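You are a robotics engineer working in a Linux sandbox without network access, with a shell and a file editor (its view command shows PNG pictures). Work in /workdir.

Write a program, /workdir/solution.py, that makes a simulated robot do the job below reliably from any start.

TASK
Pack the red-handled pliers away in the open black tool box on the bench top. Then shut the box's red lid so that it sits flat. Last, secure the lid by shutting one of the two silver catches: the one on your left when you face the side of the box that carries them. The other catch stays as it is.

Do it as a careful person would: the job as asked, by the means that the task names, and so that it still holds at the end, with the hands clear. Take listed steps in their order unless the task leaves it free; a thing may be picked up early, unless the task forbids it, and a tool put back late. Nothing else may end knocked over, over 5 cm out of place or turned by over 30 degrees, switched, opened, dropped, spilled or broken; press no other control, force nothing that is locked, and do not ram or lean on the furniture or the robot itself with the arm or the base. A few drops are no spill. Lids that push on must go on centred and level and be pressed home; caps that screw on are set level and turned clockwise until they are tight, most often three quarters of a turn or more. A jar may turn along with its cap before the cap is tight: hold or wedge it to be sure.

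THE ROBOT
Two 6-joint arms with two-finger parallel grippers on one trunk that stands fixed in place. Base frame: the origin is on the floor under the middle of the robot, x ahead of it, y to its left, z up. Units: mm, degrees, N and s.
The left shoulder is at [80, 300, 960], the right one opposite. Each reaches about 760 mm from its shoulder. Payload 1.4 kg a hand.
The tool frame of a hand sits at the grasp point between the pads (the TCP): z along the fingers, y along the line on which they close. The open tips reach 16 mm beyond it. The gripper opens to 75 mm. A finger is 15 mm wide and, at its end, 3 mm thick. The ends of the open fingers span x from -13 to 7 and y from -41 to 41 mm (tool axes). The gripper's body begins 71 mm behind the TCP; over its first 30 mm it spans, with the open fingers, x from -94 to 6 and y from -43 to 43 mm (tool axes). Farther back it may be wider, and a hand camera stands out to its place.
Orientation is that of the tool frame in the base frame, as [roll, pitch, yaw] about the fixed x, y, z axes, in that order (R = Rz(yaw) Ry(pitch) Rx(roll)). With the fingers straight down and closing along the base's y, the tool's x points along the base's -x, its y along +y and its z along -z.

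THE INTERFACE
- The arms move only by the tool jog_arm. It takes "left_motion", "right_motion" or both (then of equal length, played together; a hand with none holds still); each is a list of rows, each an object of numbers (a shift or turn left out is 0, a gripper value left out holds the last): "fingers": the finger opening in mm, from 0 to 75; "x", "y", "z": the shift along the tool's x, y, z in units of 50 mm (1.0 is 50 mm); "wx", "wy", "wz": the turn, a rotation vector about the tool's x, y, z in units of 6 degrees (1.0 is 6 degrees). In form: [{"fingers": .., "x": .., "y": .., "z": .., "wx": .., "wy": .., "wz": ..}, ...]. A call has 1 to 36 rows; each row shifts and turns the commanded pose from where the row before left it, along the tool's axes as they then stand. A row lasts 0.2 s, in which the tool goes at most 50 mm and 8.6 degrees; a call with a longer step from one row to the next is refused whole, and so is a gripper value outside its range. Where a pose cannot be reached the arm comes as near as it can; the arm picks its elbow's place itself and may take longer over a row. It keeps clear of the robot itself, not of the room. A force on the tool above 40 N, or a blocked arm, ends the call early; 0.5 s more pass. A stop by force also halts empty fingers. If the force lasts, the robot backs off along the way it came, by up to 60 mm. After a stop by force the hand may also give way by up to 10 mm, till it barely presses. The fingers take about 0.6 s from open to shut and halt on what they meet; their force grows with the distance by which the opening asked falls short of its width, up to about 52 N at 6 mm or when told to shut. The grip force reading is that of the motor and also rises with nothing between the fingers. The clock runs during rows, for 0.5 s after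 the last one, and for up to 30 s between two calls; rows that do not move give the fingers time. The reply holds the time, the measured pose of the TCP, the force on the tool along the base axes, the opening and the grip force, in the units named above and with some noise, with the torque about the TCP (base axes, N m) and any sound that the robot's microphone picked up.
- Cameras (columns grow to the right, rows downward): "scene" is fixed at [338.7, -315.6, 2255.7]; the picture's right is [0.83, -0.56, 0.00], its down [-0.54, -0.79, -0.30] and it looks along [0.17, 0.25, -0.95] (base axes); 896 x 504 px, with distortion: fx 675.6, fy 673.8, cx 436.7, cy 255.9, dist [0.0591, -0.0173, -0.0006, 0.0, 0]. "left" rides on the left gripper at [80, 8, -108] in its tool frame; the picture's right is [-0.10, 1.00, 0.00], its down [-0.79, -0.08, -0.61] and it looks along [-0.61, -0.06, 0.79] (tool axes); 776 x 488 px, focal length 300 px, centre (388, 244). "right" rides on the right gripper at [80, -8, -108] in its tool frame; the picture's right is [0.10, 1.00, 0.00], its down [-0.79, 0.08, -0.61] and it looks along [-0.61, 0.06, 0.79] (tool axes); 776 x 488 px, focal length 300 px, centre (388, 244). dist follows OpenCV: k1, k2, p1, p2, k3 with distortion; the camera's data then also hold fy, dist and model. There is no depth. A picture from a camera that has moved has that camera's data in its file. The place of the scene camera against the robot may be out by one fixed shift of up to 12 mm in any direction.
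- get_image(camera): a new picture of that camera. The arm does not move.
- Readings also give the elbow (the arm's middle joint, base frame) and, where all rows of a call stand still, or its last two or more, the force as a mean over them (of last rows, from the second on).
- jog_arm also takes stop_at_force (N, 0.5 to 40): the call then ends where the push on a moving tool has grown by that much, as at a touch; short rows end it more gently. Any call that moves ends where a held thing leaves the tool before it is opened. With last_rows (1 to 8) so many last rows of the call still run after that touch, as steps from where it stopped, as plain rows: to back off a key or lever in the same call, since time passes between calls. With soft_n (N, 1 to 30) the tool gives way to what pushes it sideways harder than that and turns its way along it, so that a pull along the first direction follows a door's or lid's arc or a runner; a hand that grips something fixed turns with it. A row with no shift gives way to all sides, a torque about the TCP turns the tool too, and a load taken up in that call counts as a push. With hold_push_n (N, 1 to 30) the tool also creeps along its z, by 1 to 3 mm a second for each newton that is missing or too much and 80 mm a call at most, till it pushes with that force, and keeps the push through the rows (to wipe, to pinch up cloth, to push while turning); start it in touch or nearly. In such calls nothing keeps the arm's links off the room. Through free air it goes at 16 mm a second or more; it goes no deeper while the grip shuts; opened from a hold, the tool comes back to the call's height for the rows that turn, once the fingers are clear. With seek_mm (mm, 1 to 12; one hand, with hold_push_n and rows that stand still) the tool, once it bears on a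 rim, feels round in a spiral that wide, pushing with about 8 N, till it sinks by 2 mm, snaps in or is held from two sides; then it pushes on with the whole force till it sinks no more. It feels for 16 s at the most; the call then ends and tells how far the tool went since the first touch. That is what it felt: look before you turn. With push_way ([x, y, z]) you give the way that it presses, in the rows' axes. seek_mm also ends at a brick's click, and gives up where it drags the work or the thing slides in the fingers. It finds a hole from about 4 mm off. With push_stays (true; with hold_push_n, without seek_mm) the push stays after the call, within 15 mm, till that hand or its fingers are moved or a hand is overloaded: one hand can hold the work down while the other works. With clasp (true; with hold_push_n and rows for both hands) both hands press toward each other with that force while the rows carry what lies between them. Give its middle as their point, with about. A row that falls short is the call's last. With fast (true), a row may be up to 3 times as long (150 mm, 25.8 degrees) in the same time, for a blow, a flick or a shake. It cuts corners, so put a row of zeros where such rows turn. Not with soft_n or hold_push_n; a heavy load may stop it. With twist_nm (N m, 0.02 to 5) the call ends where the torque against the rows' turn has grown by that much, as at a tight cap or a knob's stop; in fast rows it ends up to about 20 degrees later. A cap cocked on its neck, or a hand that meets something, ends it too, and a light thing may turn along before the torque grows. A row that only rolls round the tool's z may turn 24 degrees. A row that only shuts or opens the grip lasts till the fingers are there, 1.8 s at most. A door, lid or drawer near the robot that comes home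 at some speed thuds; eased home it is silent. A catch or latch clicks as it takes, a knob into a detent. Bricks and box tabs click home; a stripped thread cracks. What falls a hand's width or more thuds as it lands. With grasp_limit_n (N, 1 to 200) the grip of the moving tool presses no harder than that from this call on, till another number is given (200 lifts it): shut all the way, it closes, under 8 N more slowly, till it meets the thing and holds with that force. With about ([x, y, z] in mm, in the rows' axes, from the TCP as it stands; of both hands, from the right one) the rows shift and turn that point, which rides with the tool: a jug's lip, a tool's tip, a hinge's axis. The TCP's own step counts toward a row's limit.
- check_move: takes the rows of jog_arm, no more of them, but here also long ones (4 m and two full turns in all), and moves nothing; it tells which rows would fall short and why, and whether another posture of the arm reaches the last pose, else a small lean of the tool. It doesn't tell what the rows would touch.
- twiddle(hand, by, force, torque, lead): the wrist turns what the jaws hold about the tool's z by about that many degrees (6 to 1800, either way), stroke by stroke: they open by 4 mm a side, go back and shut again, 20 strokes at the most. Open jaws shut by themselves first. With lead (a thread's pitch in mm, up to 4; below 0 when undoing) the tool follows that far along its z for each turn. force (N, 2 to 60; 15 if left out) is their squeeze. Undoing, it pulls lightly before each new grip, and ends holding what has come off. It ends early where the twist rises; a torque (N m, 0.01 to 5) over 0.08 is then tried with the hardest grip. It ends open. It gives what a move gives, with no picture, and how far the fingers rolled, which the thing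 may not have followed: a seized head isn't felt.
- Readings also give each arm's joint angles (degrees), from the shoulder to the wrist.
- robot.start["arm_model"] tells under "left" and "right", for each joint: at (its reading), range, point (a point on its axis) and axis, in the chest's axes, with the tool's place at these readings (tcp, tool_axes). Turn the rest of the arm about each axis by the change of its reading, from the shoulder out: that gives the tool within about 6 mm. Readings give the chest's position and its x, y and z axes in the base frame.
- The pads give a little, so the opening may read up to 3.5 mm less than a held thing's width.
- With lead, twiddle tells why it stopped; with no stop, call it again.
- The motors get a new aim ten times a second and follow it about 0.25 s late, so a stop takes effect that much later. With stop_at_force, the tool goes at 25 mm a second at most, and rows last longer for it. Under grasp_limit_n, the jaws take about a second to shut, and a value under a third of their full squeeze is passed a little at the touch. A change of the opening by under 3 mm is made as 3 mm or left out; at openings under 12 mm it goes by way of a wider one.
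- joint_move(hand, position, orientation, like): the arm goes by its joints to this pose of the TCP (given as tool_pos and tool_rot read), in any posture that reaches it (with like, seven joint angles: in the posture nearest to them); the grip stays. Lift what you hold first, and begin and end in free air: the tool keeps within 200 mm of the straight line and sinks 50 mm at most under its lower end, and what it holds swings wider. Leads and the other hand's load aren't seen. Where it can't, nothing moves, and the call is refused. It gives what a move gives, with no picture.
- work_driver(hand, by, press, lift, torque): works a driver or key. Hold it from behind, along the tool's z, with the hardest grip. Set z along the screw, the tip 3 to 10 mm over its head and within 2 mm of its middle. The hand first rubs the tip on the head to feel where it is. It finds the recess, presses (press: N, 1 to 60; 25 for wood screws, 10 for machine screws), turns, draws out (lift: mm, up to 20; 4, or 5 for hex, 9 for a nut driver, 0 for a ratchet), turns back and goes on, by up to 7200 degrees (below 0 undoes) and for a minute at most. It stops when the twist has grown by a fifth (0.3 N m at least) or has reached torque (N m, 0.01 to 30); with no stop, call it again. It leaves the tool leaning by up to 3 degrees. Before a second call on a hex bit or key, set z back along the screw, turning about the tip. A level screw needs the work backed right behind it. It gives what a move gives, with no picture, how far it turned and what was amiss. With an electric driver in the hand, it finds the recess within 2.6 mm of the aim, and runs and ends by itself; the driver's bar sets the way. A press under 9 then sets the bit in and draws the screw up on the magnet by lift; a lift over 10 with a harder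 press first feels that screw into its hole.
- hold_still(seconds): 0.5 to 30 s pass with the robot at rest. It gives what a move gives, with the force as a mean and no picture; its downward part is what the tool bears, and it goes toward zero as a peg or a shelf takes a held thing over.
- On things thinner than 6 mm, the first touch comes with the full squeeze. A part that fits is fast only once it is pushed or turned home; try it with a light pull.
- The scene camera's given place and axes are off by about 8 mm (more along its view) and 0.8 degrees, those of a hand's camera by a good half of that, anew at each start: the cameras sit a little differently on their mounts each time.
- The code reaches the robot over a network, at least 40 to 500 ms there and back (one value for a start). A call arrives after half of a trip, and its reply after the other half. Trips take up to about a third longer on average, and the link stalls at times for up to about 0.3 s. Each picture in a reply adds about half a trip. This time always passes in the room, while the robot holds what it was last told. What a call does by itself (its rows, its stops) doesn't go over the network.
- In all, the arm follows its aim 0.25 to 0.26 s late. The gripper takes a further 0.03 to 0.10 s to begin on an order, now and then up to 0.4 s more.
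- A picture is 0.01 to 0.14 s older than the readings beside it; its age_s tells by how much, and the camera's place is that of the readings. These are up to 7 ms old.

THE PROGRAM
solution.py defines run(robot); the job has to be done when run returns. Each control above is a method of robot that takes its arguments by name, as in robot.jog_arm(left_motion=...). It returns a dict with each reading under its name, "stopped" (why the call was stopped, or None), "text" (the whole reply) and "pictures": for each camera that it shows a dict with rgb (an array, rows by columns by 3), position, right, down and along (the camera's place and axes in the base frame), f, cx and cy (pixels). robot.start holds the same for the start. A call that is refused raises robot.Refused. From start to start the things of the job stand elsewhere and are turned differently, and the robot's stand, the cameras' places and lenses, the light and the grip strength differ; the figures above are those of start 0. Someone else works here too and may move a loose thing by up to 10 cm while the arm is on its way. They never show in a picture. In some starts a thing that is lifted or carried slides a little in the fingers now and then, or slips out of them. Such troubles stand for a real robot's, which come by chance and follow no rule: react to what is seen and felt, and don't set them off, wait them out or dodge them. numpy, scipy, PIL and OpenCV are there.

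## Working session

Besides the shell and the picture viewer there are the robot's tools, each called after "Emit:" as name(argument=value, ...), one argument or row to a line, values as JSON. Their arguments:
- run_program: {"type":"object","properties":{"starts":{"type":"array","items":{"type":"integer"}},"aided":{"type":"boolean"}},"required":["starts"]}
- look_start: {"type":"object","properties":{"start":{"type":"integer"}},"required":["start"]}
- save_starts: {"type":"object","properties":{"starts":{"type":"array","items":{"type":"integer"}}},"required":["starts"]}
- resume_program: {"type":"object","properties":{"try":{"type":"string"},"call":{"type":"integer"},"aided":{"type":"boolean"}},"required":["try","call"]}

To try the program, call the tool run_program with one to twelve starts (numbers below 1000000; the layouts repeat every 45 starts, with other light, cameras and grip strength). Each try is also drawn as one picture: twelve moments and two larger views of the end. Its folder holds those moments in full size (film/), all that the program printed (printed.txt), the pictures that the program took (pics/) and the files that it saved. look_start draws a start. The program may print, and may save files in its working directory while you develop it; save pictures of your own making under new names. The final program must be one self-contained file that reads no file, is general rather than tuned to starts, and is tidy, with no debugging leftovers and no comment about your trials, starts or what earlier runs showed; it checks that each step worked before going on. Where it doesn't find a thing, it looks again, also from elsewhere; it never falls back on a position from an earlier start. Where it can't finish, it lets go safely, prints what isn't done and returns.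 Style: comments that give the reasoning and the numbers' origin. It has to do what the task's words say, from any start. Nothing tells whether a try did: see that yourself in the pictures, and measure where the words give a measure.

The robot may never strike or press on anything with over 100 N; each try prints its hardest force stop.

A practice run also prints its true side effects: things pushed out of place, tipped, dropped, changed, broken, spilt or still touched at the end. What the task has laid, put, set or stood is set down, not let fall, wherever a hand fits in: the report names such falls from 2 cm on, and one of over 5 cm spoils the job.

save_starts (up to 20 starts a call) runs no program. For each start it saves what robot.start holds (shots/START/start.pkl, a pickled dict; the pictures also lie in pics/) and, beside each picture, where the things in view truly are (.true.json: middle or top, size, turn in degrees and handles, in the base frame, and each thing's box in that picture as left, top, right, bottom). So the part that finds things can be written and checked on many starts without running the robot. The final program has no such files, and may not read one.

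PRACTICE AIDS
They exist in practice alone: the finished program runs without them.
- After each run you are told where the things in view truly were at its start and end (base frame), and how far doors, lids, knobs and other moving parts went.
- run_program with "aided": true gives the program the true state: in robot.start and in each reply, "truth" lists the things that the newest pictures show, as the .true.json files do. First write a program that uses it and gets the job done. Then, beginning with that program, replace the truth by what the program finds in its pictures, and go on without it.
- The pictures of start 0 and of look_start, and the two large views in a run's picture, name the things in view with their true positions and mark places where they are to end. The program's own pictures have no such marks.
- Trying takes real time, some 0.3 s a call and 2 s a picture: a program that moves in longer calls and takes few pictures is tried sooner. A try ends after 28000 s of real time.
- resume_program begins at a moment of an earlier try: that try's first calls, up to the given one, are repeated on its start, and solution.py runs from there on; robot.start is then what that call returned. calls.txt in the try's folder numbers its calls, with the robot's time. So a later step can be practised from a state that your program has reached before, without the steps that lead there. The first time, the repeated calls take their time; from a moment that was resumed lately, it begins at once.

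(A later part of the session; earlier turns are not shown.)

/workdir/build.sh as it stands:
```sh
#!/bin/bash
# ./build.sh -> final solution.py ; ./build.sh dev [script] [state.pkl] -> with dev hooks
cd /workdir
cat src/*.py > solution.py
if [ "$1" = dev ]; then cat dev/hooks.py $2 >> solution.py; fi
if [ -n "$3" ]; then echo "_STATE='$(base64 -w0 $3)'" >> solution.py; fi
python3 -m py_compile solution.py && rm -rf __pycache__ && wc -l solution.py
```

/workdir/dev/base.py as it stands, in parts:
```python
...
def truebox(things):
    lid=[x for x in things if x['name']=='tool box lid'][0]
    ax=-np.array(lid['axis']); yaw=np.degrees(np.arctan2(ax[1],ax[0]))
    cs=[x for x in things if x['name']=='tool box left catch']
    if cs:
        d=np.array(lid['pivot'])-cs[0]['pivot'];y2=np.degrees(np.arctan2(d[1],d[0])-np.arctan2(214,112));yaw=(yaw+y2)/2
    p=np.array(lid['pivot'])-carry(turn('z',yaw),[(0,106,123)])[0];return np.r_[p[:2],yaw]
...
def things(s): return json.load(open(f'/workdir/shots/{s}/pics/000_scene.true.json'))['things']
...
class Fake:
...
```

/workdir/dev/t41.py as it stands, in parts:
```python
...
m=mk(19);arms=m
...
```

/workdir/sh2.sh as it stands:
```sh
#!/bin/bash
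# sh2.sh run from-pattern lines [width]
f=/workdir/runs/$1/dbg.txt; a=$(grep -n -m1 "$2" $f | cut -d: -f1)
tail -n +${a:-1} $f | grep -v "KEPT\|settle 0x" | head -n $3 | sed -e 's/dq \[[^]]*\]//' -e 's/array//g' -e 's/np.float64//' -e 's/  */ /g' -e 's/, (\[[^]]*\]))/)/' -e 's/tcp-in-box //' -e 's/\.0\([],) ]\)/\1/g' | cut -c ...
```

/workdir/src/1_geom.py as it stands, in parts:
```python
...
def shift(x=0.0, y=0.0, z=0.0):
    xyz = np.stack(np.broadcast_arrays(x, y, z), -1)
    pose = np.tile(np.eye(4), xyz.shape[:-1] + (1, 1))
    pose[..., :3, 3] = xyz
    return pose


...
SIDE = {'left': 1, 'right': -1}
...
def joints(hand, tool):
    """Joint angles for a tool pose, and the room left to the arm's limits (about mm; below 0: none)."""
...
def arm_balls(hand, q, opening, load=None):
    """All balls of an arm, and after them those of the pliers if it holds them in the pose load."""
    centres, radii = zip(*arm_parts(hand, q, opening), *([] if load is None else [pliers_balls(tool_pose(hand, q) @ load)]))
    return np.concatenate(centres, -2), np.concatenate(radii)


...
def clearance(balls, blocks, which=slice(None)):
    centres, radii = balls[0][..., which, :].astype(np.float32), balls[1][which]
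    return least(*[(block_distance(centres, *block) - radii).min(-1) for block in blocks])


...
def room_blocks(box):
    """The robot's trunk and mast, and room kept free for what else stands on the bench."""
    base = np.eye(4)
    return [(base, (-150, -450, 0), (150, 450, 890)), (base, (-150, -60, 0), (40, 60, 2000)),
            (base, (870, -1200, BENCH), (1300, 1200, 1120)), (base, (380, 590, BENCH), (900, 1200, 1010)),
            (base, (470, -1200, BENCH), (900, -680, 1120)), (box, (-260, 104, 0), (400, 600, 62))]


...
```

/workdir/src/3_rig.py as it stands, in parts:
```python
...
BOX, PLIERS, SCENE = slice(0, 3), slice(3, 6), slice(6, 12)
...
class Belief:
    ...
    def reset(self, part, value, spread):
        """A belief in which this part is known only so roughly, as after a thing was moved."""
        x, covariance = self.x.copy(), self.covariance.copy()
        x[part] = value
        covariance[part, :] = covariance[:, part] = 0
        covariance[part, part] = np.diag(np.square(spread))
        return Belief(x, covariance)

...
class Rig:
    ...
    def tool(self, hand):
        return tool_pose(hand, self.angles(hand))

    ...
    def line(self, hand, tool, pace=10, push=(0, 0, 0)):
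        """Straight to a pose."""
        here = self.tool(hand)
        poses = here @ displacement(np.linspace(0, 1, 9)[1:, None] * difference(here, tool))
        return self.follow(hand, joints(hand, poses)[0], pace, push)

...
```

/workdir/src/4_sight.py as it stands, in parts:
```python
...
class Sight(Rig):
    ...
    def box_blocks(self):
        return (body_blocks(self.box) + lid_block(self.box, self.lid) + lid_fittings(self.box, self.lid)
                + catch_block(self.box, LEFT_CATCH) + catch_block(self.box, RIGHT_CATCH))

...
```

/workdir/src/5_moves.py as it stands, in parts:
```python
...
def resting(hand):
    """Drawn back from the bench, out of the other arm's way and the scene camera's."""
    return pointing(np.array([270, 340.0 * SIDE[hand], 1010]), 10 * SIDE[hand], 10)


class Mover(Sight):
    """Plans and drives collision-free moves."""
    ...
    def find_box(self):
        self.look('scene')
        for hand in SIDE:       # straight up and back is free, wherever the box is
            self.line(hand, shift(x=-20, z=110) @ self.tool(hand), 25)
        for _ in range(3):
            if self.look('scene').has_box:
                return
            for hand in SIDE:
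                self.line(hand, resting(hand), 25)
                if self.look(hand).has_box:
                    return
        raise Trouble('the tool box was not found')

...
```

View /workdir/runs/036_start14/film.png

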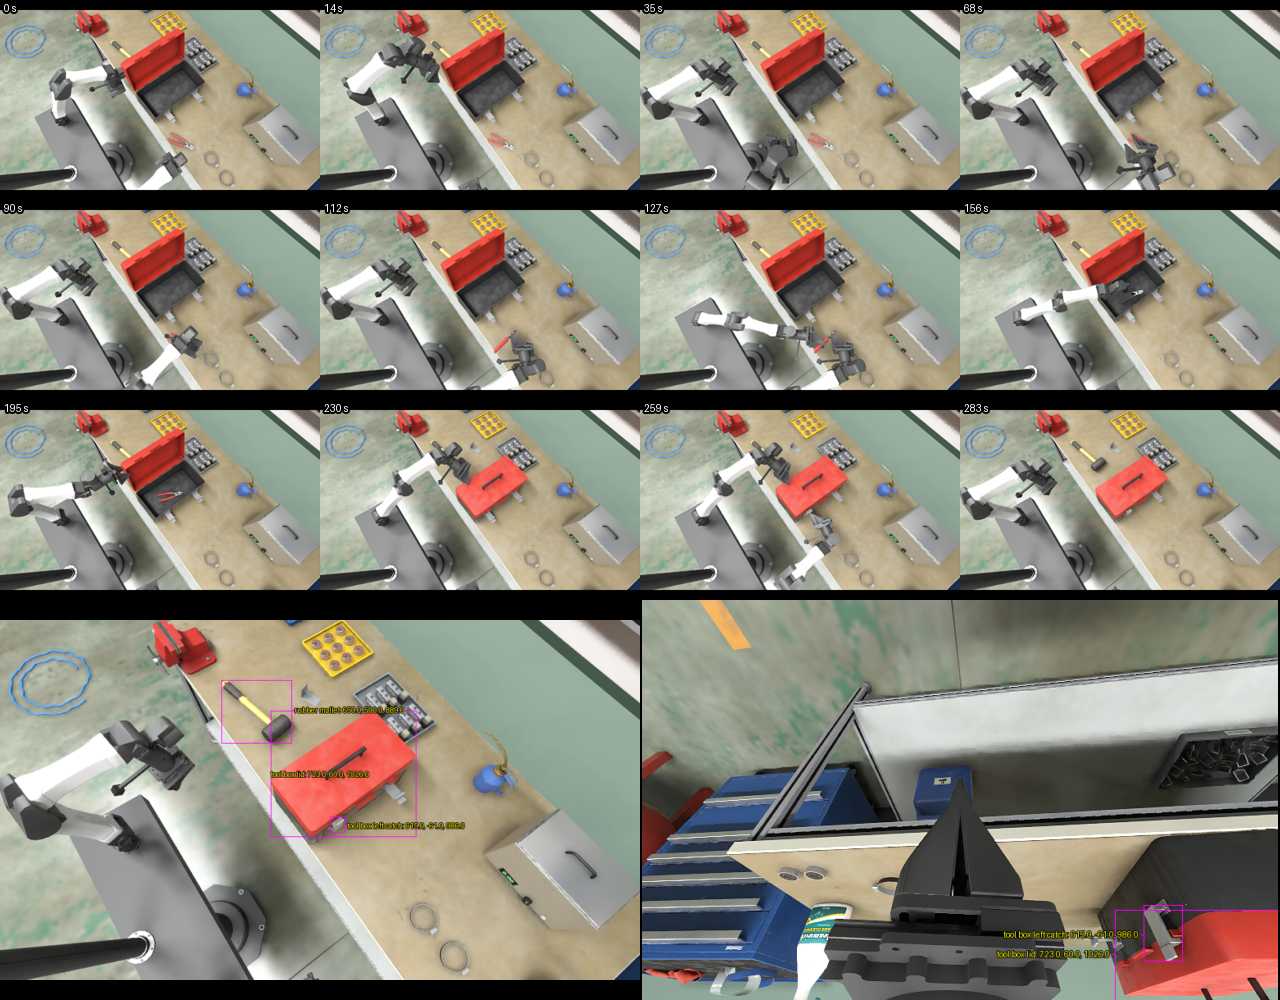

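```bash
cd /workdir && grep -h "leant" runs/0{30,34}*/dbg.txt | cut -c1-200; cat dev/base.py | head -60; ls dev | tr '\n' ' '
```

```text
   #2 ['left'] STOP/TEXT None ['the left forearm leant on something, up to 6 N']
   #80 ['left'] STOP/TEXT None ['left hand out of reach, approached as far as the arm can: row 2 (row 2: the arm would meet the other arm; short by 4.0 mm and 3.0 degrees)', 'the left wrist leant on s
   #86 ['left'] STOP/TEXT None ['the left wrist leant on something, up to 5 N']
   #94 ['left'] STOP/TEXT None ['the left wrist leant on something, up to 5 N']
   #95 ['left'] STOP/TEXT None ['the left wrist leant on something, up to 4 N']
   #102 ['left'] STOP/TEXT None ['the left wrist leant on something, up to 5 N']
   #45 ['right'] STOP/TEXT None ['the right forearm leant on something, up to 7 N']
   #46 ['right'] STOP/TEXT None ['the right forearm leant on something, up to 8 N']
import glob,os,pickle,json,time,sys
for _f in sorted(glob.glob('/workdir/src/*.py')): exec(compile(open(_f).read(),_f,'exec'))
np.set_printoptions(precision=1,suppress=True,linewidth=200)
def truebox(things):
    lid=[x for x in things if x['name']=='tool box lid'][0]
    ax=-np.array(lid['axis']); yaw=np.degrees(np.arctan2(ax[1],ax[0]))
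    cs=[x for x in things if x['name']=='tool box left catch']
    if cs:
        d=np.array(lid['pivot'])-cs[0]['pivot'];y2=np.degrees(np.arctan2(d[1],d[0])-np.arctan2(214,112));yaw=(yaw+y2)/2
    p=np.array(lid['pivot'])-carry(turn('z',yaw),[(0,106,123)])[0];return np.r_[p[:2],yaw]
def truepliers(things):
    T=[x for x in things if x['name']=='pliers']
    return np.r_[T[0]['centre'][:2],T[0]['yaw']] if T else None
def things(s): return json.load(open(f'/workdir/shots/{s}/pics/000_scene.true.json'))['things']
def wrap(d): d=np.array(d,float);d[2]=(d[2]+180)%360-180;return d
class Fake:
    def __init__(s,n):
        s.start=pickle.load(open(f'/workdir/shots/{n}/start.pkl','rb'));s.start['truth']=things(n);s.start.setdefault('stopped',None);s.start.setdefault('text','');s.n=0
    def __getattr__(s,k):
        def f(**kw):
            s.n+=1;return s.start
        return f
def overlay(view,match,sc=1):
    im=cv2.resize((255*(view.rgb[...,::-1]/255.)**.75).astype(np.uint8),None,fx=sc,fy=sc,interpolation=cv2.INTER_CUBIC)
    hid=cv2.resize(view.hidden,None,fx=sc,fy=sc,interpolation=cv2.INTER_NEAREST)>0;im[hid]=im[hid]*.7+(60,0,0)
    P,o,k=match.visible()
    if len(P):
        P=match.bend(match.d,P);u=view.pixels(carry(match.place(match.d),P));n=unit(view.pixels(carry(match.place(match.d),P+o))-u);off,st=match.edges(u,n,k,2)
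        for a,b,c in zip(u,off,st): cv2.circle(im,tuple((((a+.5)*sc-.5)*16).astype(int).tolist()),20,(0,255,0) if abs(b)<1.6 and c>.15 else (255,0,255) if c>.15 else (0,255,255),-1,cv2.LINE_AA,4)
    return im
def load_pic(path):
    p=json.load(open(path[:-4]+'.json'));p['rgb']=cv2.imread(path)[...,::-1].copy();return p
class Replay:
    def __init__(s): s.pic=None
    def get_image(s,camera): return dict(pictures={camera:s.pic})
def load_state(run):
    f=sorted(glob.glob(f'/workdir/runs/{run}/state_*.pkl'))[0];d,x,c,extra=pickle.load(open(f,'rb'))
    m=Mover.__new__(Mover);m.spread=0.;m.pliers_known=False;m.clutter=np.zeros(CELLS.shape[:2],bool);m.__dict__.update(d);m.belief=Belief(x,c);m.robot=Replay();return m
def load_view(m,path,opening=None):
    cam=path[:-4].split('_')[-1];m.robot.pic=p=load_pic(path)
    if cam in SIDE:
        T=given_pose(p)@inverse(m.mount[cam]);m.reading[cam+'_tool_pos']=T[:3,3];m.reading[cam+'_tool_rot']=Rotation.from_matrix(T[:3,:3]).as_euler('xyz',degrees=True)
        if opening is not None: m.reading[cam+'_width']=opening
    return m.picture(cam)
C.pkl V.pkl base.py coll.py dog.py e1.py e2.py e3.py explib.py fake.py fit.pkl hooks.py k0.py kin.py mont.py sim.py t1.py t10.py t11.py t12.py t13.py t14.py t15.py t16.py t17.py t18.py t19.py t2.py t20.py t21.py t22.py t23.py t24.py t25.py t26.py t27.py t28.py t29.py t3.py t30.py t31.py t32.py t33.py t34.py t35.py t36.py t37.py t38.py t4.py t40.py t41.py t42.py t43.py t44.py t45.py t5.py t6.py t7.py t8.py t9.py vis.py viz.py x1.py x10.py x11.py x12.py x13.py x14.py x15.py x2.py x20.py x3.py x4.py x5.py x6.py x7.py x8.py x9.py 
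```

```bash
cd /workdir && cat > dev/t46.py <<'E'
exec(open('/workdir/dev/base.py').read())
for n in range(30):
    f=Fake(n);m=Mover(f);b=truebox(things(n));m.belief=m.belief.reset(BOX,b,(1,1,1))
    out=[]
    for hand in SIDE:
        T=m.tool(hand);blocks=m.box_blocks()
        row=[]
        for d in ((-20,0,110),(-80,0,40),(-100,0,0)):
            q=joints(hand,shift(*(np.linspace(0,1,12)[:,None]*d).T)@T)[0]
            c=clearance(arm_balls(hand,q,75),blocks);row.append(int(c.min()))
        out.append(f"{hand[0]} {T[:3,3].round()} c0={c[0]:.0f} {row}")
    print(n,b.round(),*out)
E
python3 dev/t46.py; ./sh2.sh 034_start28 "#42 " 12 200; grep -n "leant" runs/034_start16/dbg.txt | head -3 | cut -c1-100
```

```text
0 [677. -31.   4.] l [393. 303. 890.] c0=94 [94, 94, 94] r [ 398. -300.  884.] c0=81 [80, 80, 80]
1 [708. 163.   2.] l [305. 300. 885.] c0=39 [39, 39, 39] r [ 398. -303.  884.] c0=247 [246, 246, 246]
2 [692. -43.  10.] l [399. 298. 885.] c0=107 [107, 107, 107] r [ 398. -301.  884.] c0=70 [69, 69, 69]
3 [669. 122. -12.] l [303. 300. 890.] c0=37 [36, 36, 36] r [ 397. -303.  884.] c0=217 [217, 217, 217]
4 [660. -19.   0.] l [398. 301. 886.] c0=71 [65, 71, 71] r [ 397. -299.  884.] c0=65 [65, 65, 65]
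5 [676.  58. -18.] l [306. 302. 885.] c0=76 [75, 75, 75] r [ 397. -302.  884.] c0=168 [167, 167, 167]
6 [720.  82.  -6.] l [307. 302. 884.] c0=78 [77, 77, 77] r [ 397. -302.  884.] c0=185 [184, 184, 184]
7 [717.  65.  -9.] l [398. 300. 885.] c0=0 [0, 0, 0] r [ 396. -299.  884.] c0=171 [170, 170, 170]
8 [697. 152.   1.] l [306. 300. 885.] c0=29 [29, 29, 29] r [ 398. -299.  884.] c0=228 [228, 228, 228]
9 [668.  71.   7.] l [303. 300. 893.] c0=37 [18, 36, 36] r [ 398. -300.  884.] c0=142 [142, 142, 142]
10 [710. 127.   0.] l [306. 300. 885.] c0=46 [46, 46, 46] r [ 399. -302.  884.] c0=216 [215, 215, 215]
11 [685.  46.   0.] l [398. 303. 885.] c0=27 [9, 26, 26] r [ 396. -300.  884.] c0=132 [131, 131, 131]
12 [684. 144.   1.] l [306. 298. 884.] c0=19 [18, 18, 18] r [ 397. -299.  884.] c0=217 [217, 217, 217]
13 [652. 187.  -2.] l [306. 298. 886.] c0=-2 [-2, -2, -2] r [ 398. -300.  885.] c0=254 [254, 254, 254]
14 [723.  64.   2.] l [398. 300. 885.] c0=22 [-2, 21, 21] r [ 394. -300.  885.] c0=172 [171, 171, 171]
15 [710.  -2.   0.] l [397. 298. 886.] c0=76 [53, 75, 75] r [ 399. -300.  884.] c0=115 [114, 114, 114]
16 [675. -14. -26.] l [397. 300. 884.] c0=47 [47, 47, 47] r [ 310. -554.  887.] c0=380 [380, 380, 380]
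17 [694. 160. -17.] l [394. 299. 889.] c0=11 [11, 11, 11] r [ 398. -301.  883.] c0=268 [268, 268, 268]
18 [681.  66. -31.] l [399. 303. 886.] c0=24 [23, 23, 23] r [ 398. -301.  884.] c0=204 [204, 204, 204]
19 [682. 131.  22.] l [306. 300. 884.] c0=35 [13, 35, 35] r [ 398. -298.  885.] c0=205 [204, 204, 204]
20 [691. -36.  18.] l [400. 303. 886.] c0=112 [111, 111, 111] r [ 398. -299.  884.] c0=67 [67, 67, 67]
21 [680.  99.  21.] l [303. 298. 891.] c0=57 [36, 56, 56] r [ 397. -299.  884.] c0=177 [176, 176, 176]
22 [707. 194.  18.] l [304. 298. 886.] c0=-0 [0, 0, 0] r [ 396. -300.  884.] c0=275 [274, 274, 274]
23 [679. -35.  -4.] l [398. 298. 885.] c0=84 [72, 83, 83] r [ 398. -298.  885.] c0=66 [65, 65, 65]
24 [684. -38.   5.] l [393. 299. 890.] c0=100 [99, 99, 99] r [ 292. -570.  888.] c0=345 [344, 344, 344]
25 [701.  96.  20.] l [397. 299. 885.] c0=2 [1, 1, 1] r [ 397. -301.  884.] c0=184 [183, 183, 183]
26 [682.   5. -17.] l [397. 298. 885.] c0=30 [25, 30, 30] r [ 397. -301.  884.] c0=116 [115, 115, 115]
27 [685. 169.  -8.] l [308. 302. 884.] c0=42 [42, 42, 42] r [ 399. -303.  884.] c0=258 [257, 257, 257]
28 [714.  10.  14.] l [396. 302. 885.] c0=76 [75, 75, 75] r [ 396. -300.  884.] c0=121 [120, 120, 120]
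29 [706.  47. -31.] l [397. 299. 885.] c0=53 [53, 53, 53] r [ 397. -301.  884.] c0=190 [190, 190, 190]
 #1 look scene True (141, 184) tries 14 box [736.8 4.1 14.2] moved [-715.5 176.1 0. ] 
 #2 t=6 l to [376.3 302.5 994.7] err [-1.3 0.7 -0.3] F [-0.6, 0, -2.4] w 75 
 #3 t=9 r to [ 376.5 -300. 994.2] err [-1.5 -0.2 -1.3] F [-0.2, 1, -2] w 75 
 #4 look scene True (151, 196) tries 1 box [736.6 4.1 14.2] moved [0.3 0.2 0. ] 
 #5 t=12 r to [ 270. -340. 1010.] err [ 1.9 -2.5 -0.4] F [2.9, 0.2, 2.7] w 75 
 #6 grip left (75,) {} -> 75 0.0
 #7 t=17 l to [ 447.5 233.3 1167.5] err [ 2. -0.5 0.9] F [3.7, 0.9, 2.4] w 75 
 #8 look left True (117, 134) tries 1 box [728.7 10.3 14.1] moved [ 10.1 -10.9 5.1] [ 0. 0. -0.2 -1.8 -0.9 0.8]
 #9 t=24 l to [ 465.9 49.8 1159.8] err [-0.1 0.7 1.6] F [-2.5, 4.9, -3.3] w 75 
 #10 look left True (119, 134) tries 1 box [722.3 8.3 13.8] moved [ 7.5 4. -1.5] [-0.5 -0.1 -0.2 -0.5 -1.4 -0.5]
 #11 t=30 l to [ 507.4 284.9 1143.3] err [ 0.1 -2.9 -0.7] F [-3, -0.7, -2.3] w 75 
 #12 look left True (111, 119) tries 1 box [721.3 8.5 13.9] moved [ 1.4 -0.6 -0.7] [-0.5 0. -0.2 -0.6 -1.5 -0.5]
103:   #80 ['left'] STOP/TEXT None ['left hand out of reach, approached as far as the arm can: row 2
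112:   #86 ['left'] STOP/TEXT None ['the left wrist leant on something, up to 5 N']
124:   #94 ['left'] STOP/TEXT None ['the left wrist leant on something, up to 5 N']
```

```bash
cd /workdir && ./sh2.sh 034_start28 "== lay_down" 24 190; grep -h "plan_lay" runs/036_*/dbg.txt | tr '\n' ';'
```

```text
 #1 look scene True (141, 184) tries 14 box [736.8 4.1 14.2] moved [-715.5 176.1 0. ] 
 #2 t=6 l to [376.3 302.5 994.7] err [-1.3 0.7 -0.3] F [-0.6, 0, -2.4] w 75 
 #3 t=9 r to [ 376.5 -300. 994.2] err [-1.5 -0.2 -1.3] F [-0.2, 1, -2] w 75 
 #4 look scene True (151, 196) tries 1 box [736.6 4.1 14.2] moved [0.3 0.2 0. ] 
 #5 t=12 r to [ 270. -340. 1010.] err [ 1.9 -2.5 -0.4] F [2.9, 0.2, 2.7] w 75 
 #6 grip left (75,) {} -> 75 0.0
 #7 t=17 l to [ 447.5 233.3 1167.5] err [ 2. -0.5 0.9] F [3.7, 0.9, 2.4] w 75 
 #8 look left True (117, 134) tries 1 box [728.7 10.3 14.1] moved [ 10.1 -10.9 5.1] [ 0. 0. -0.2 -1.8 -0.9 0.8]
 #9 t=24 l to [ 465.9 49.8 1159.8] err [-0.1 0.7 1.6] F [-2.5, 4.9, -3.3] w 75 
 #10 look left True (119, 134) tries 1 box [722.3 8.3 13.8] moved [ 7.5 4. -1.5] [-0.5 -0.1 -0.2 -0.5 -1.4 -0.5]
 #11 t=30 l to [ 507.4 284.9 1143.3] err [ 0.1 -2.9 -0.7] F [-3, -0.7, -2.3] w 75 
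 #12 look left True (111, 119) tries 1 box [721.3 8.5 13.9] moved [ 1.4 -0.6 -0.7] [-0.5 0. -0.2 -0.6 -1.5 -0.5]
 mount left True 70 72 [-4. -2. -1.2 -0. -0.1 0. ]
 #13 t=36 l to [ 270. 340. 1010.] err [-0.6 -1. -0. ] F [3.1, -0.6, 1.4] w 75 
 #14 grip right (75,) {} -> 75 0.1
 #15 t=41 r to [ 430. -174.9 1170.1] err [ 0.4 0.9 -0.6] F [-5.4, -1.4, -7.4] w 75 
 #16 look right True (94, 129) tries 1 box [720.5 11.8 14.1] moved [ 0.8 -3.7 10.2] [ 0. -0.7 -0.5 -1.3 0.6 -1.6]
 #17 t=47 r to [ 456.2 12.4 1151.1] err [ 0.3 -0. 0.4] F [-3.2, -5, -4.4] w 75 
 #18 look right True (100, 148) tries 1 box [721.5 13.3 14.2] moved [-1.3 1.6 -3.8] [ 0.3 -0.4 -0.2 -1.3 0.8 -1.8]
 #19 t=51 r to [ 515.2 -234.4 1157.9] err [0.6 0.4 0.6] F [2.5, 0, 0.2] w 75 
 #20 look right True (86, 104) tries 1 box [721.2 12.5 14.2] moved [ 1. 0.9 -1.1] [ 0.5 -0.3 -0.2 -1.4 1.2 -1.7]
 mount right True 69 72 [-0.1 0.8 -5.1 -0. 0.1 0.1]
 #21 t=58 r to [ 270. -340. 1010.] err [-0.6 -2. -0.6] F [2.2, 0.1, 1.3] w 75 
 #22 look scene True (151, 196) tries 1 box [725. 15.8 14.8] moved [-0.3 4.3 0. ] 
   plan_lay right -12.8;   plan_lay left 23.2;   plan_lay left 23.6;   plan_lay left 23.1;   plan_lay right -5.4;   plan_lay left 22.7;   plan_lay left 22.6;   plan_lay left 22.7;   plan_lay right -7.6;   plan_lay left 23.7;   plan_lay left 23.7;   plan_lay left 23.7;   plan_lay right -3.5;   plan_lay left 23.7;   plan_lay left 23.7;   plan_lay left 23.7;   plan_lay right -2.6;   plan_lay left 22.3;   plan_lay left 17.6;   plan_lay left 17.6;   plan_lay right 21.7;   plan_lay right 21.7;   plan_lay right 19.0;   plan_lay right 19.0;   plan_lay right -0.3;   plan_lay left 23.6;   plan_lay left 23.2;   plan_lay left 23.2;   plan_lay right -0.7;   plan_lay left 20.9;   plan_lay left 22.5;   plan_lay left 21.0;   plan_lay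 right -3.6;   plan_lay left 23.4;   plan_lay left 23.7;   plan_lay left 23.4;
```

```bash
cd /workdir && grep -n "^==\|plan_lay" runs/034_start28/dbg.txt | head -20 | cut -c1-120; sed -n '/ #4[0-9] /p' runs/034_start28/dbg.txt | cut -c1-210; ls runs/034_start28/film runs/034_start28/*.pkl
```

```text
30:== pick_up #24 [-46.   0.  38.   0.]
43:   plan_lay right 9.2
44:   plan_lay left 1.9
45:   plan_lay left -1.2
47:== lay_in_box #34 right
48:   plan_lay right 9.2
68:== take_lid #52
77:== lower_lid #59 [-49.7  -0.   -8. ]
89:== shut_catch #69
90:== hold_box #69
98:== raise_catch #75 [52.3 74.3 70.4 64.3 94.8]
106:== press_catch #82 [52.3 74.3 70.4 64.3 94.8]
   #41 settle 3x err [ 1.9  0.8 -1.5]
   #43 t=118 r to [702.4  21.9 971.7] err [ 9.9 -1.7 -7.2] dq [-0.2  0.1  3.3 -6.1  0.9 -1. ] F [-2.8, -2.4, -1.3] w 54.3 
   #44 t=122 r to [687.8  27.7 891.7] err [20.3  0.3  7.4] dq [-0.3  2.9 -3.4 -5.3  1.2 -1.5] F [6.0, 1.3, 0.1] w 54.1 
   #45 ['right'] STOP/TEXT None ['the right forearm leant on something, up to 7 N']
   #45 t=125 r to [708.1  27.9 899.1] err [11.2  1.6 -2.2] dq [-0.1  3.4 -3.9 -2.9  0.3 -1.1] F [2.4, 1.0, 4.8] w 54.1 ('push', [0.0, 0.0, -2.0])
   #46 ['right'] STOP/TEXT None ['the right forearm leant on something, up to 8 N']
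   #46 grip right (0, 2) {} -> 55.2 4.5
   #47 grip right (72.3,) {} -> 71.8 0.1
   #49 t=142 r to [ 539.9 -120.6 1506.6] err [ 5.3  4.4 -7.1] dq [ 0.6 -1.7  8.  -9.2  0.8 -0.6] F [7.3, 3.7, 8.2] w 72.0 
runs/034_start28/state_24.pkl
runs/034_start28/state_34.pkl
runs/034_start28/state_52.pkl

runs/034_start28/film:
00_0s.png
01_9s.png
02_37s.png
03_58s.png
04_72s.png
05_86s.png
06_122s.png
07_153s.png
08_179s.png
09_203s.png
10_246s.png
11_268s.png
```

```bash
cd /workdir && python3 - <<'E'
import re
p='src/5_moves.py';s=open(p).read()
s=s.replace("""        for hand in SIDE:       # straight up and back is free, wherever the box is
            self.line(hand, shift(x=-20, z=110) @ self.tool(hand), 25)
""","""        for hand in SIDE:       # a wrist may start right beside the open lid, so it draws back more than it rises
            self.line(hand, shift(x=-70, z=40) @ self.tool(hand), 25)
""")
open(p,'w').write(s)
E
cat > dev/t46.py <<'E'
exec(open('/workdir/dev/base.py').read())
for n in range(30):
    f=Fake(n);m=Mover(f);b=truebox(things(n));m.belief=m.belief.reset(BOX,b,(1,1,1))
    out=[]
    for hand in SIDE:
        T=m.tool(hand);blocks=m.box_blocks()
        q,room=joints(hand,shift(*(np.linspace(0,1,12)[:,None]*(-70,0,40)).T)@T)
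        c=clearance(arm_balls(hand,q,75),blocks);c2=clearance(arm_balls(hand,q,75),room_blocks(m.box))
        qr=joints(hand,resting(hand))[0]
        path=q[-1]+np.linspace(0,1,12)[:,None]*(qr-q[-1]);c3=clearance(arm_balls(hand,path,75),blocks)
        out.append(f"{hand[0]} c0={c[0]:.0f} min={c.min():.0f} end={c[-1]:.0f} room={room.min():.0f} trunk={c2.min():.0f} torest={c3.min():.0f}")
    print(n,*out)
E
python3 dev/t46.py
```

```text
0 l c0=94 min=94 end=116 room=58 trunk=-21 torest=116 r c0=81 min=81 end=119 room=65 trunk=158 torest=119
1 l c0=39 min=39 end=109 room=64 trunk=52 torest=101 r c0=247 min=247 end=286 room=65 trunk=158 torest=286
2 l c0=107 min=107 end=144 room=65 trunk=-33 torest=144 r c0=70 min=70 end=118 room=65 trunk=158 torest=118
3 l c0=37 min=37 end=107 room=59 trunk=56 torest=104 r c0=217 min=217 end=239 room=65 trunk=158 torest=239
4 l c0=71 min=71 end=87 room=64 trunk=-24 torest=87 r c0=65 min=65 end=126 room=64 trunk=158 torest=126
5 l c0=76 min=76 end=143 room=64 trunk=72 torest=142 r c0=168 min=168 end=195 room=65 trunk=158 torest=195
6 l c0=78 min=78 end=147 room=65 trunk=83 torest=143 r c0=185 min=185 end=230 room=64 trunk=158 torest=230
7 l c0=0 min=0 end=66 room=65 trunk=14 torest=66 r c0=171 min=171 end=215 room=64 trunk=158 torest=215
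8 l c0=29 min=29 end=99 room=64 trunk=43 torest=92 r c0=228 min=228 end=266 room=65 trunk=158 torest=266
9 l c0=37 min=37 end=69 room=56 trunk=8 torest=69 r c0=142 min=142 end=193 room=65 trunk=158 torest=193
10 l c0=46 min=46 end=116 room=64 trunk=60 torest=110 r c0=216 min=216 end=257 room=65 trunk=158 torest=257
11 l c0=27 min=27 end=36 room=65 trunk=-13 torest=36 r c0=132 min=132 end=183 room=64 trunk=158 torest=183
12 l c0=19 min=19 end=89 room=65 trunk=34 torest=82 r c0=217 min=217 end=253 room=64 trunk=158 torest=253
13 l c0=-2 min=-2 end=66 room=63 trunk=16 torest=57 r c0=254 min=254 end=276 room=65 trunk=158 torest=276
14 l c0=22 min=21 end=46 room=65 trunk=-0 torest=46 r c0=172 min=172 end=228 room=63 trunk=158 torest=228
15 l c0=76 min=76 end=86 room=64 trunk=1 torest=86 r c0=115 min=115 end=167 room=65 trunk=158 torest=167
16 l c0=47 min=47 end=104 room=65 trunk=32 torest=104 r c0=380 min=380 end=410 room=61 trunk=60 torest=254
17 l c0=11 min=11 end=72 room=59 trunk=16 torest=72 r c0=268 min=268 end=292 room=66 trunk=157 torest=292
18 l c0=24 min=24 end=93 room=65 trunk=43 torest=93 r c0=204 min=204 end=228 room=65 trunk=158 torest=228
19 l c0=35 min=35 end=57 room=64 trunk=-13 torest=57 r c0=205 min=205 end=234 room=64 trunk=158 torest=234
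20 l c0=112 min=112 end=141 room=66 trunk=-34 torest=141 r c0=67 min=67 end=127 room=65 trunk=158 torest=127
21 l c0=57 min=57 end=74 room=58 trunk=-20 torest=74 r c0=177 min=177 end=209 room=64 trunk=158 torest=209
22 l c0=-0 min=-0 end=67 room=63 trunk=13 torest=53 r c0=275 min=275 end=307 room=64 trunk=158 torest=307
23 l c0=84 min=84 end=96 room=64 trunk=-6 torest=96 r c0=66 min=66 end=130 room=65 trunk=158 torest=130
24 l c0=100 min=100 end=121 room=58 trunk=-21 torest=121 r c0=345 min=345 end=390 room=61 trunk=62 torest=220
25 l c0=2 min=2 end=50 room=64 trunk=-33 torest=50 r c0=184 min=184 end=220 room=64 trunk=158 torest=220
26 l c0=30 min=30 end=74 room=64 trunk=15 torest=74 r c0=116 min=116 end=152 room=64 trunk=158 torest=152
27 l c0=42 min=42 end=114 room=66 trunk=57 torest=108 r c0=258 min=258 end=283 room=66 trunk=158 torest=283
28 l c0=76 min=76 end=115 room=64 trunk=-33 torest=115 r c0=121 min=121 end=169 room=64 trunk=158 torest=169
29 l c0=53 min=53 end=121 room=64 trunk=58 torest=121 r c0=190 min=190 end=223 room=65 trunk=158 torest=223
```

```bash
cd /workdir && ./build.sh dev && python3 dev/sim.py 25 2>&1 | tail -3
```

```text
1780 solution.py
trouble: the box was moved
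25 dry ok 25.2
```

```bash
cd /workdir && cat dev/sim.py; grep -n -B6 "TROUBLE" /tmp/dry/dbg.txt | cut -c1-220 | tail -12
```

```text
# kinematic dry run of solution.py: rows move an ideal arm; pictures are the start's
import sys,os,pickle,json,time,numpy as np
os.makedirs('/tmp/dry',exist_ok=True);os.chdir('/tmp/dry');open('dbg.txt','w')
exec(open('/workdir/solution.py').read())
class Dry:
    Refused=RuntimeError
    def __init__(s,n):
        s.start=pickle.load(open(f'/workdir/shots/{n}/start.pkl','rb'));s.start['truth']=json.load(open(f'/workdir/shots/{n}/pics/000_scene.true.json'))['things'];s.r=dict(s.start,stopped=None,text='');s.n=0
    def T(s,h):
        T=shift(*s.r[h+'_tool_pos']);T[:3,:3]=Rotation.from_euler('xyz',s.r[h+'_tool_rot'],degrees=True).as_matrix();return T
    def jog_arm(s,**k):
        s.n+=1;assert s.n<3000
        for h in SIDE:
            T=s.T(h);rows=k.get(h+'_motion',[]);assert len(rows)<=36
            for r in rows:
                d=np.array([r.get(a,0) for a in('x','y','z','wx','wy','wz')])*(50,50,50,6,6,6);assert length(d[:3])<=50 and length(d[3:])<=8.6,d
                T=T@displacement(d);s.r[h+'_width']=r.get('fingers',s.r[h+'_width'])
            s.r[h+'_tool_pos']=T[:3,3].tolist();s.r[h+'_tool_rot']=Rotation.from_matrix(T[:3,:3]).as_euler('xyz',degrees=True).tolist();s.r['clock']+=.2*len(rows)
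        return dict(s.r)
    def joint_move(s,**k): return dict(s.r)
    def hold_still(s,**k): return dict(s.r)
    def check_move(s,**k): return dict(s.r)
    def get_image(s,camera):
        s.n+=1;assert s.n<3000;p=dict(s.start['pictures'][camera])
        if camera in SIDE:
            T0=shift(*s.start[camera+'_tool_pos']);T0[:3,:3]=Rotation.from_euler('xyz',s.start[camera+'_tool_rot'],degrees=True).as_matrix()
            C=s.T(camera)@inverse(T0)@given_pose(p);p.update(position=C[:3,3],right=C[:3,0],down=C[:3,1],along=C[:3,2],rgb=0*p['rgb']+100)
        return dict(pictures={camera:p},stopped=None,text='')
Mover.calibrate=lambda s,h:None
def _g(s,h,o,f=200):
    s.jog({h:[{"fingers":float(o)}]})
    import inspect
    names=[fr.function for fr in inspect.stack()[:5]]
    if o==0 and 'take_lid' in names: s.jog({h:[{'fingers':55.}]});return 55
    if o==0:
        fr=inspect.stack()[1];L=fr.frame.f_locals
        if fr.function=='pick_up': o=pliers_width(L['plan'][0])
        if fr.function=='hand_over': o=pliers_width(L['taking'][0,3])
        if o: s.jog({h:[{"fingers":float(o)}]})
    return o
def _fp(s,view,inside=False):
    if not s.pliers_known:
        t=[t for t in s.robot.start['truth'] if t['name']=='pliers'][0];s.belief.x[PLIERS]=(*t['centre'][:2],t['yaw'])
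    s.pliers_known=True;return True
Mover.find_pliers=_fp
_pc=press_catch
def press_catch(a,p): _pc(a,p);a.clicked=True
def _fl(s,c): return True
Mover.grip=_g
_f0=Rig.follow
Rig.follow=lambda s,h,p,pace=30,push=None,**k:_f0(s,h,p,pace,(0,0,0),**k)
PLIERS_WEIGHT=0*PLIERS_WEIGHT
Rig.settle=lambda s,*a,**k:None
Mover.fit_lid=lambda s,c:True
for n in sys.argv[1:]:
    t=time.time();run(Dry(int(n)));print(n,'dry ok',round(time.time()-t,1))
65- #68 look left False (0, 146, array([0., 0., 0., 0., 0., 0., 0.])) tries 1 box [733.5 106.4  20.1] tcp-in-box moved [0. 0. 0.] [0. 0. 0. 0. 0. 0.]
66-== shut_catch #68
67-== hold_box #68
68-   #70 t=104 l to [ 570.   190.9 1056.2] err [ 0.   0.9 -1.6] dq [-0.2  0.4 -0.4  0.4 -0.3 -0.3] F [-1.4, -0.7, 0.8] w 50.0 
69- #71 look left False (0, 65, array([0., 0., 0., 0., 0., 0., 0.])) tries 1 box [733.5 106.4  20.1] tcp-in-box moved [0. 0. 0.] [0. 0. 0. 0. 0. 0.]
70- #72 look scene True (103, 171, array([-1.6,  1.7,  0.1, -0.1, -0.1, -4.8,  0. ])) tries 8 box [672.8 300.2  20.7] tcp-in-box moved [ -10.1 -196.3    0. ] 
71:TROUBLE g the box was moved
```

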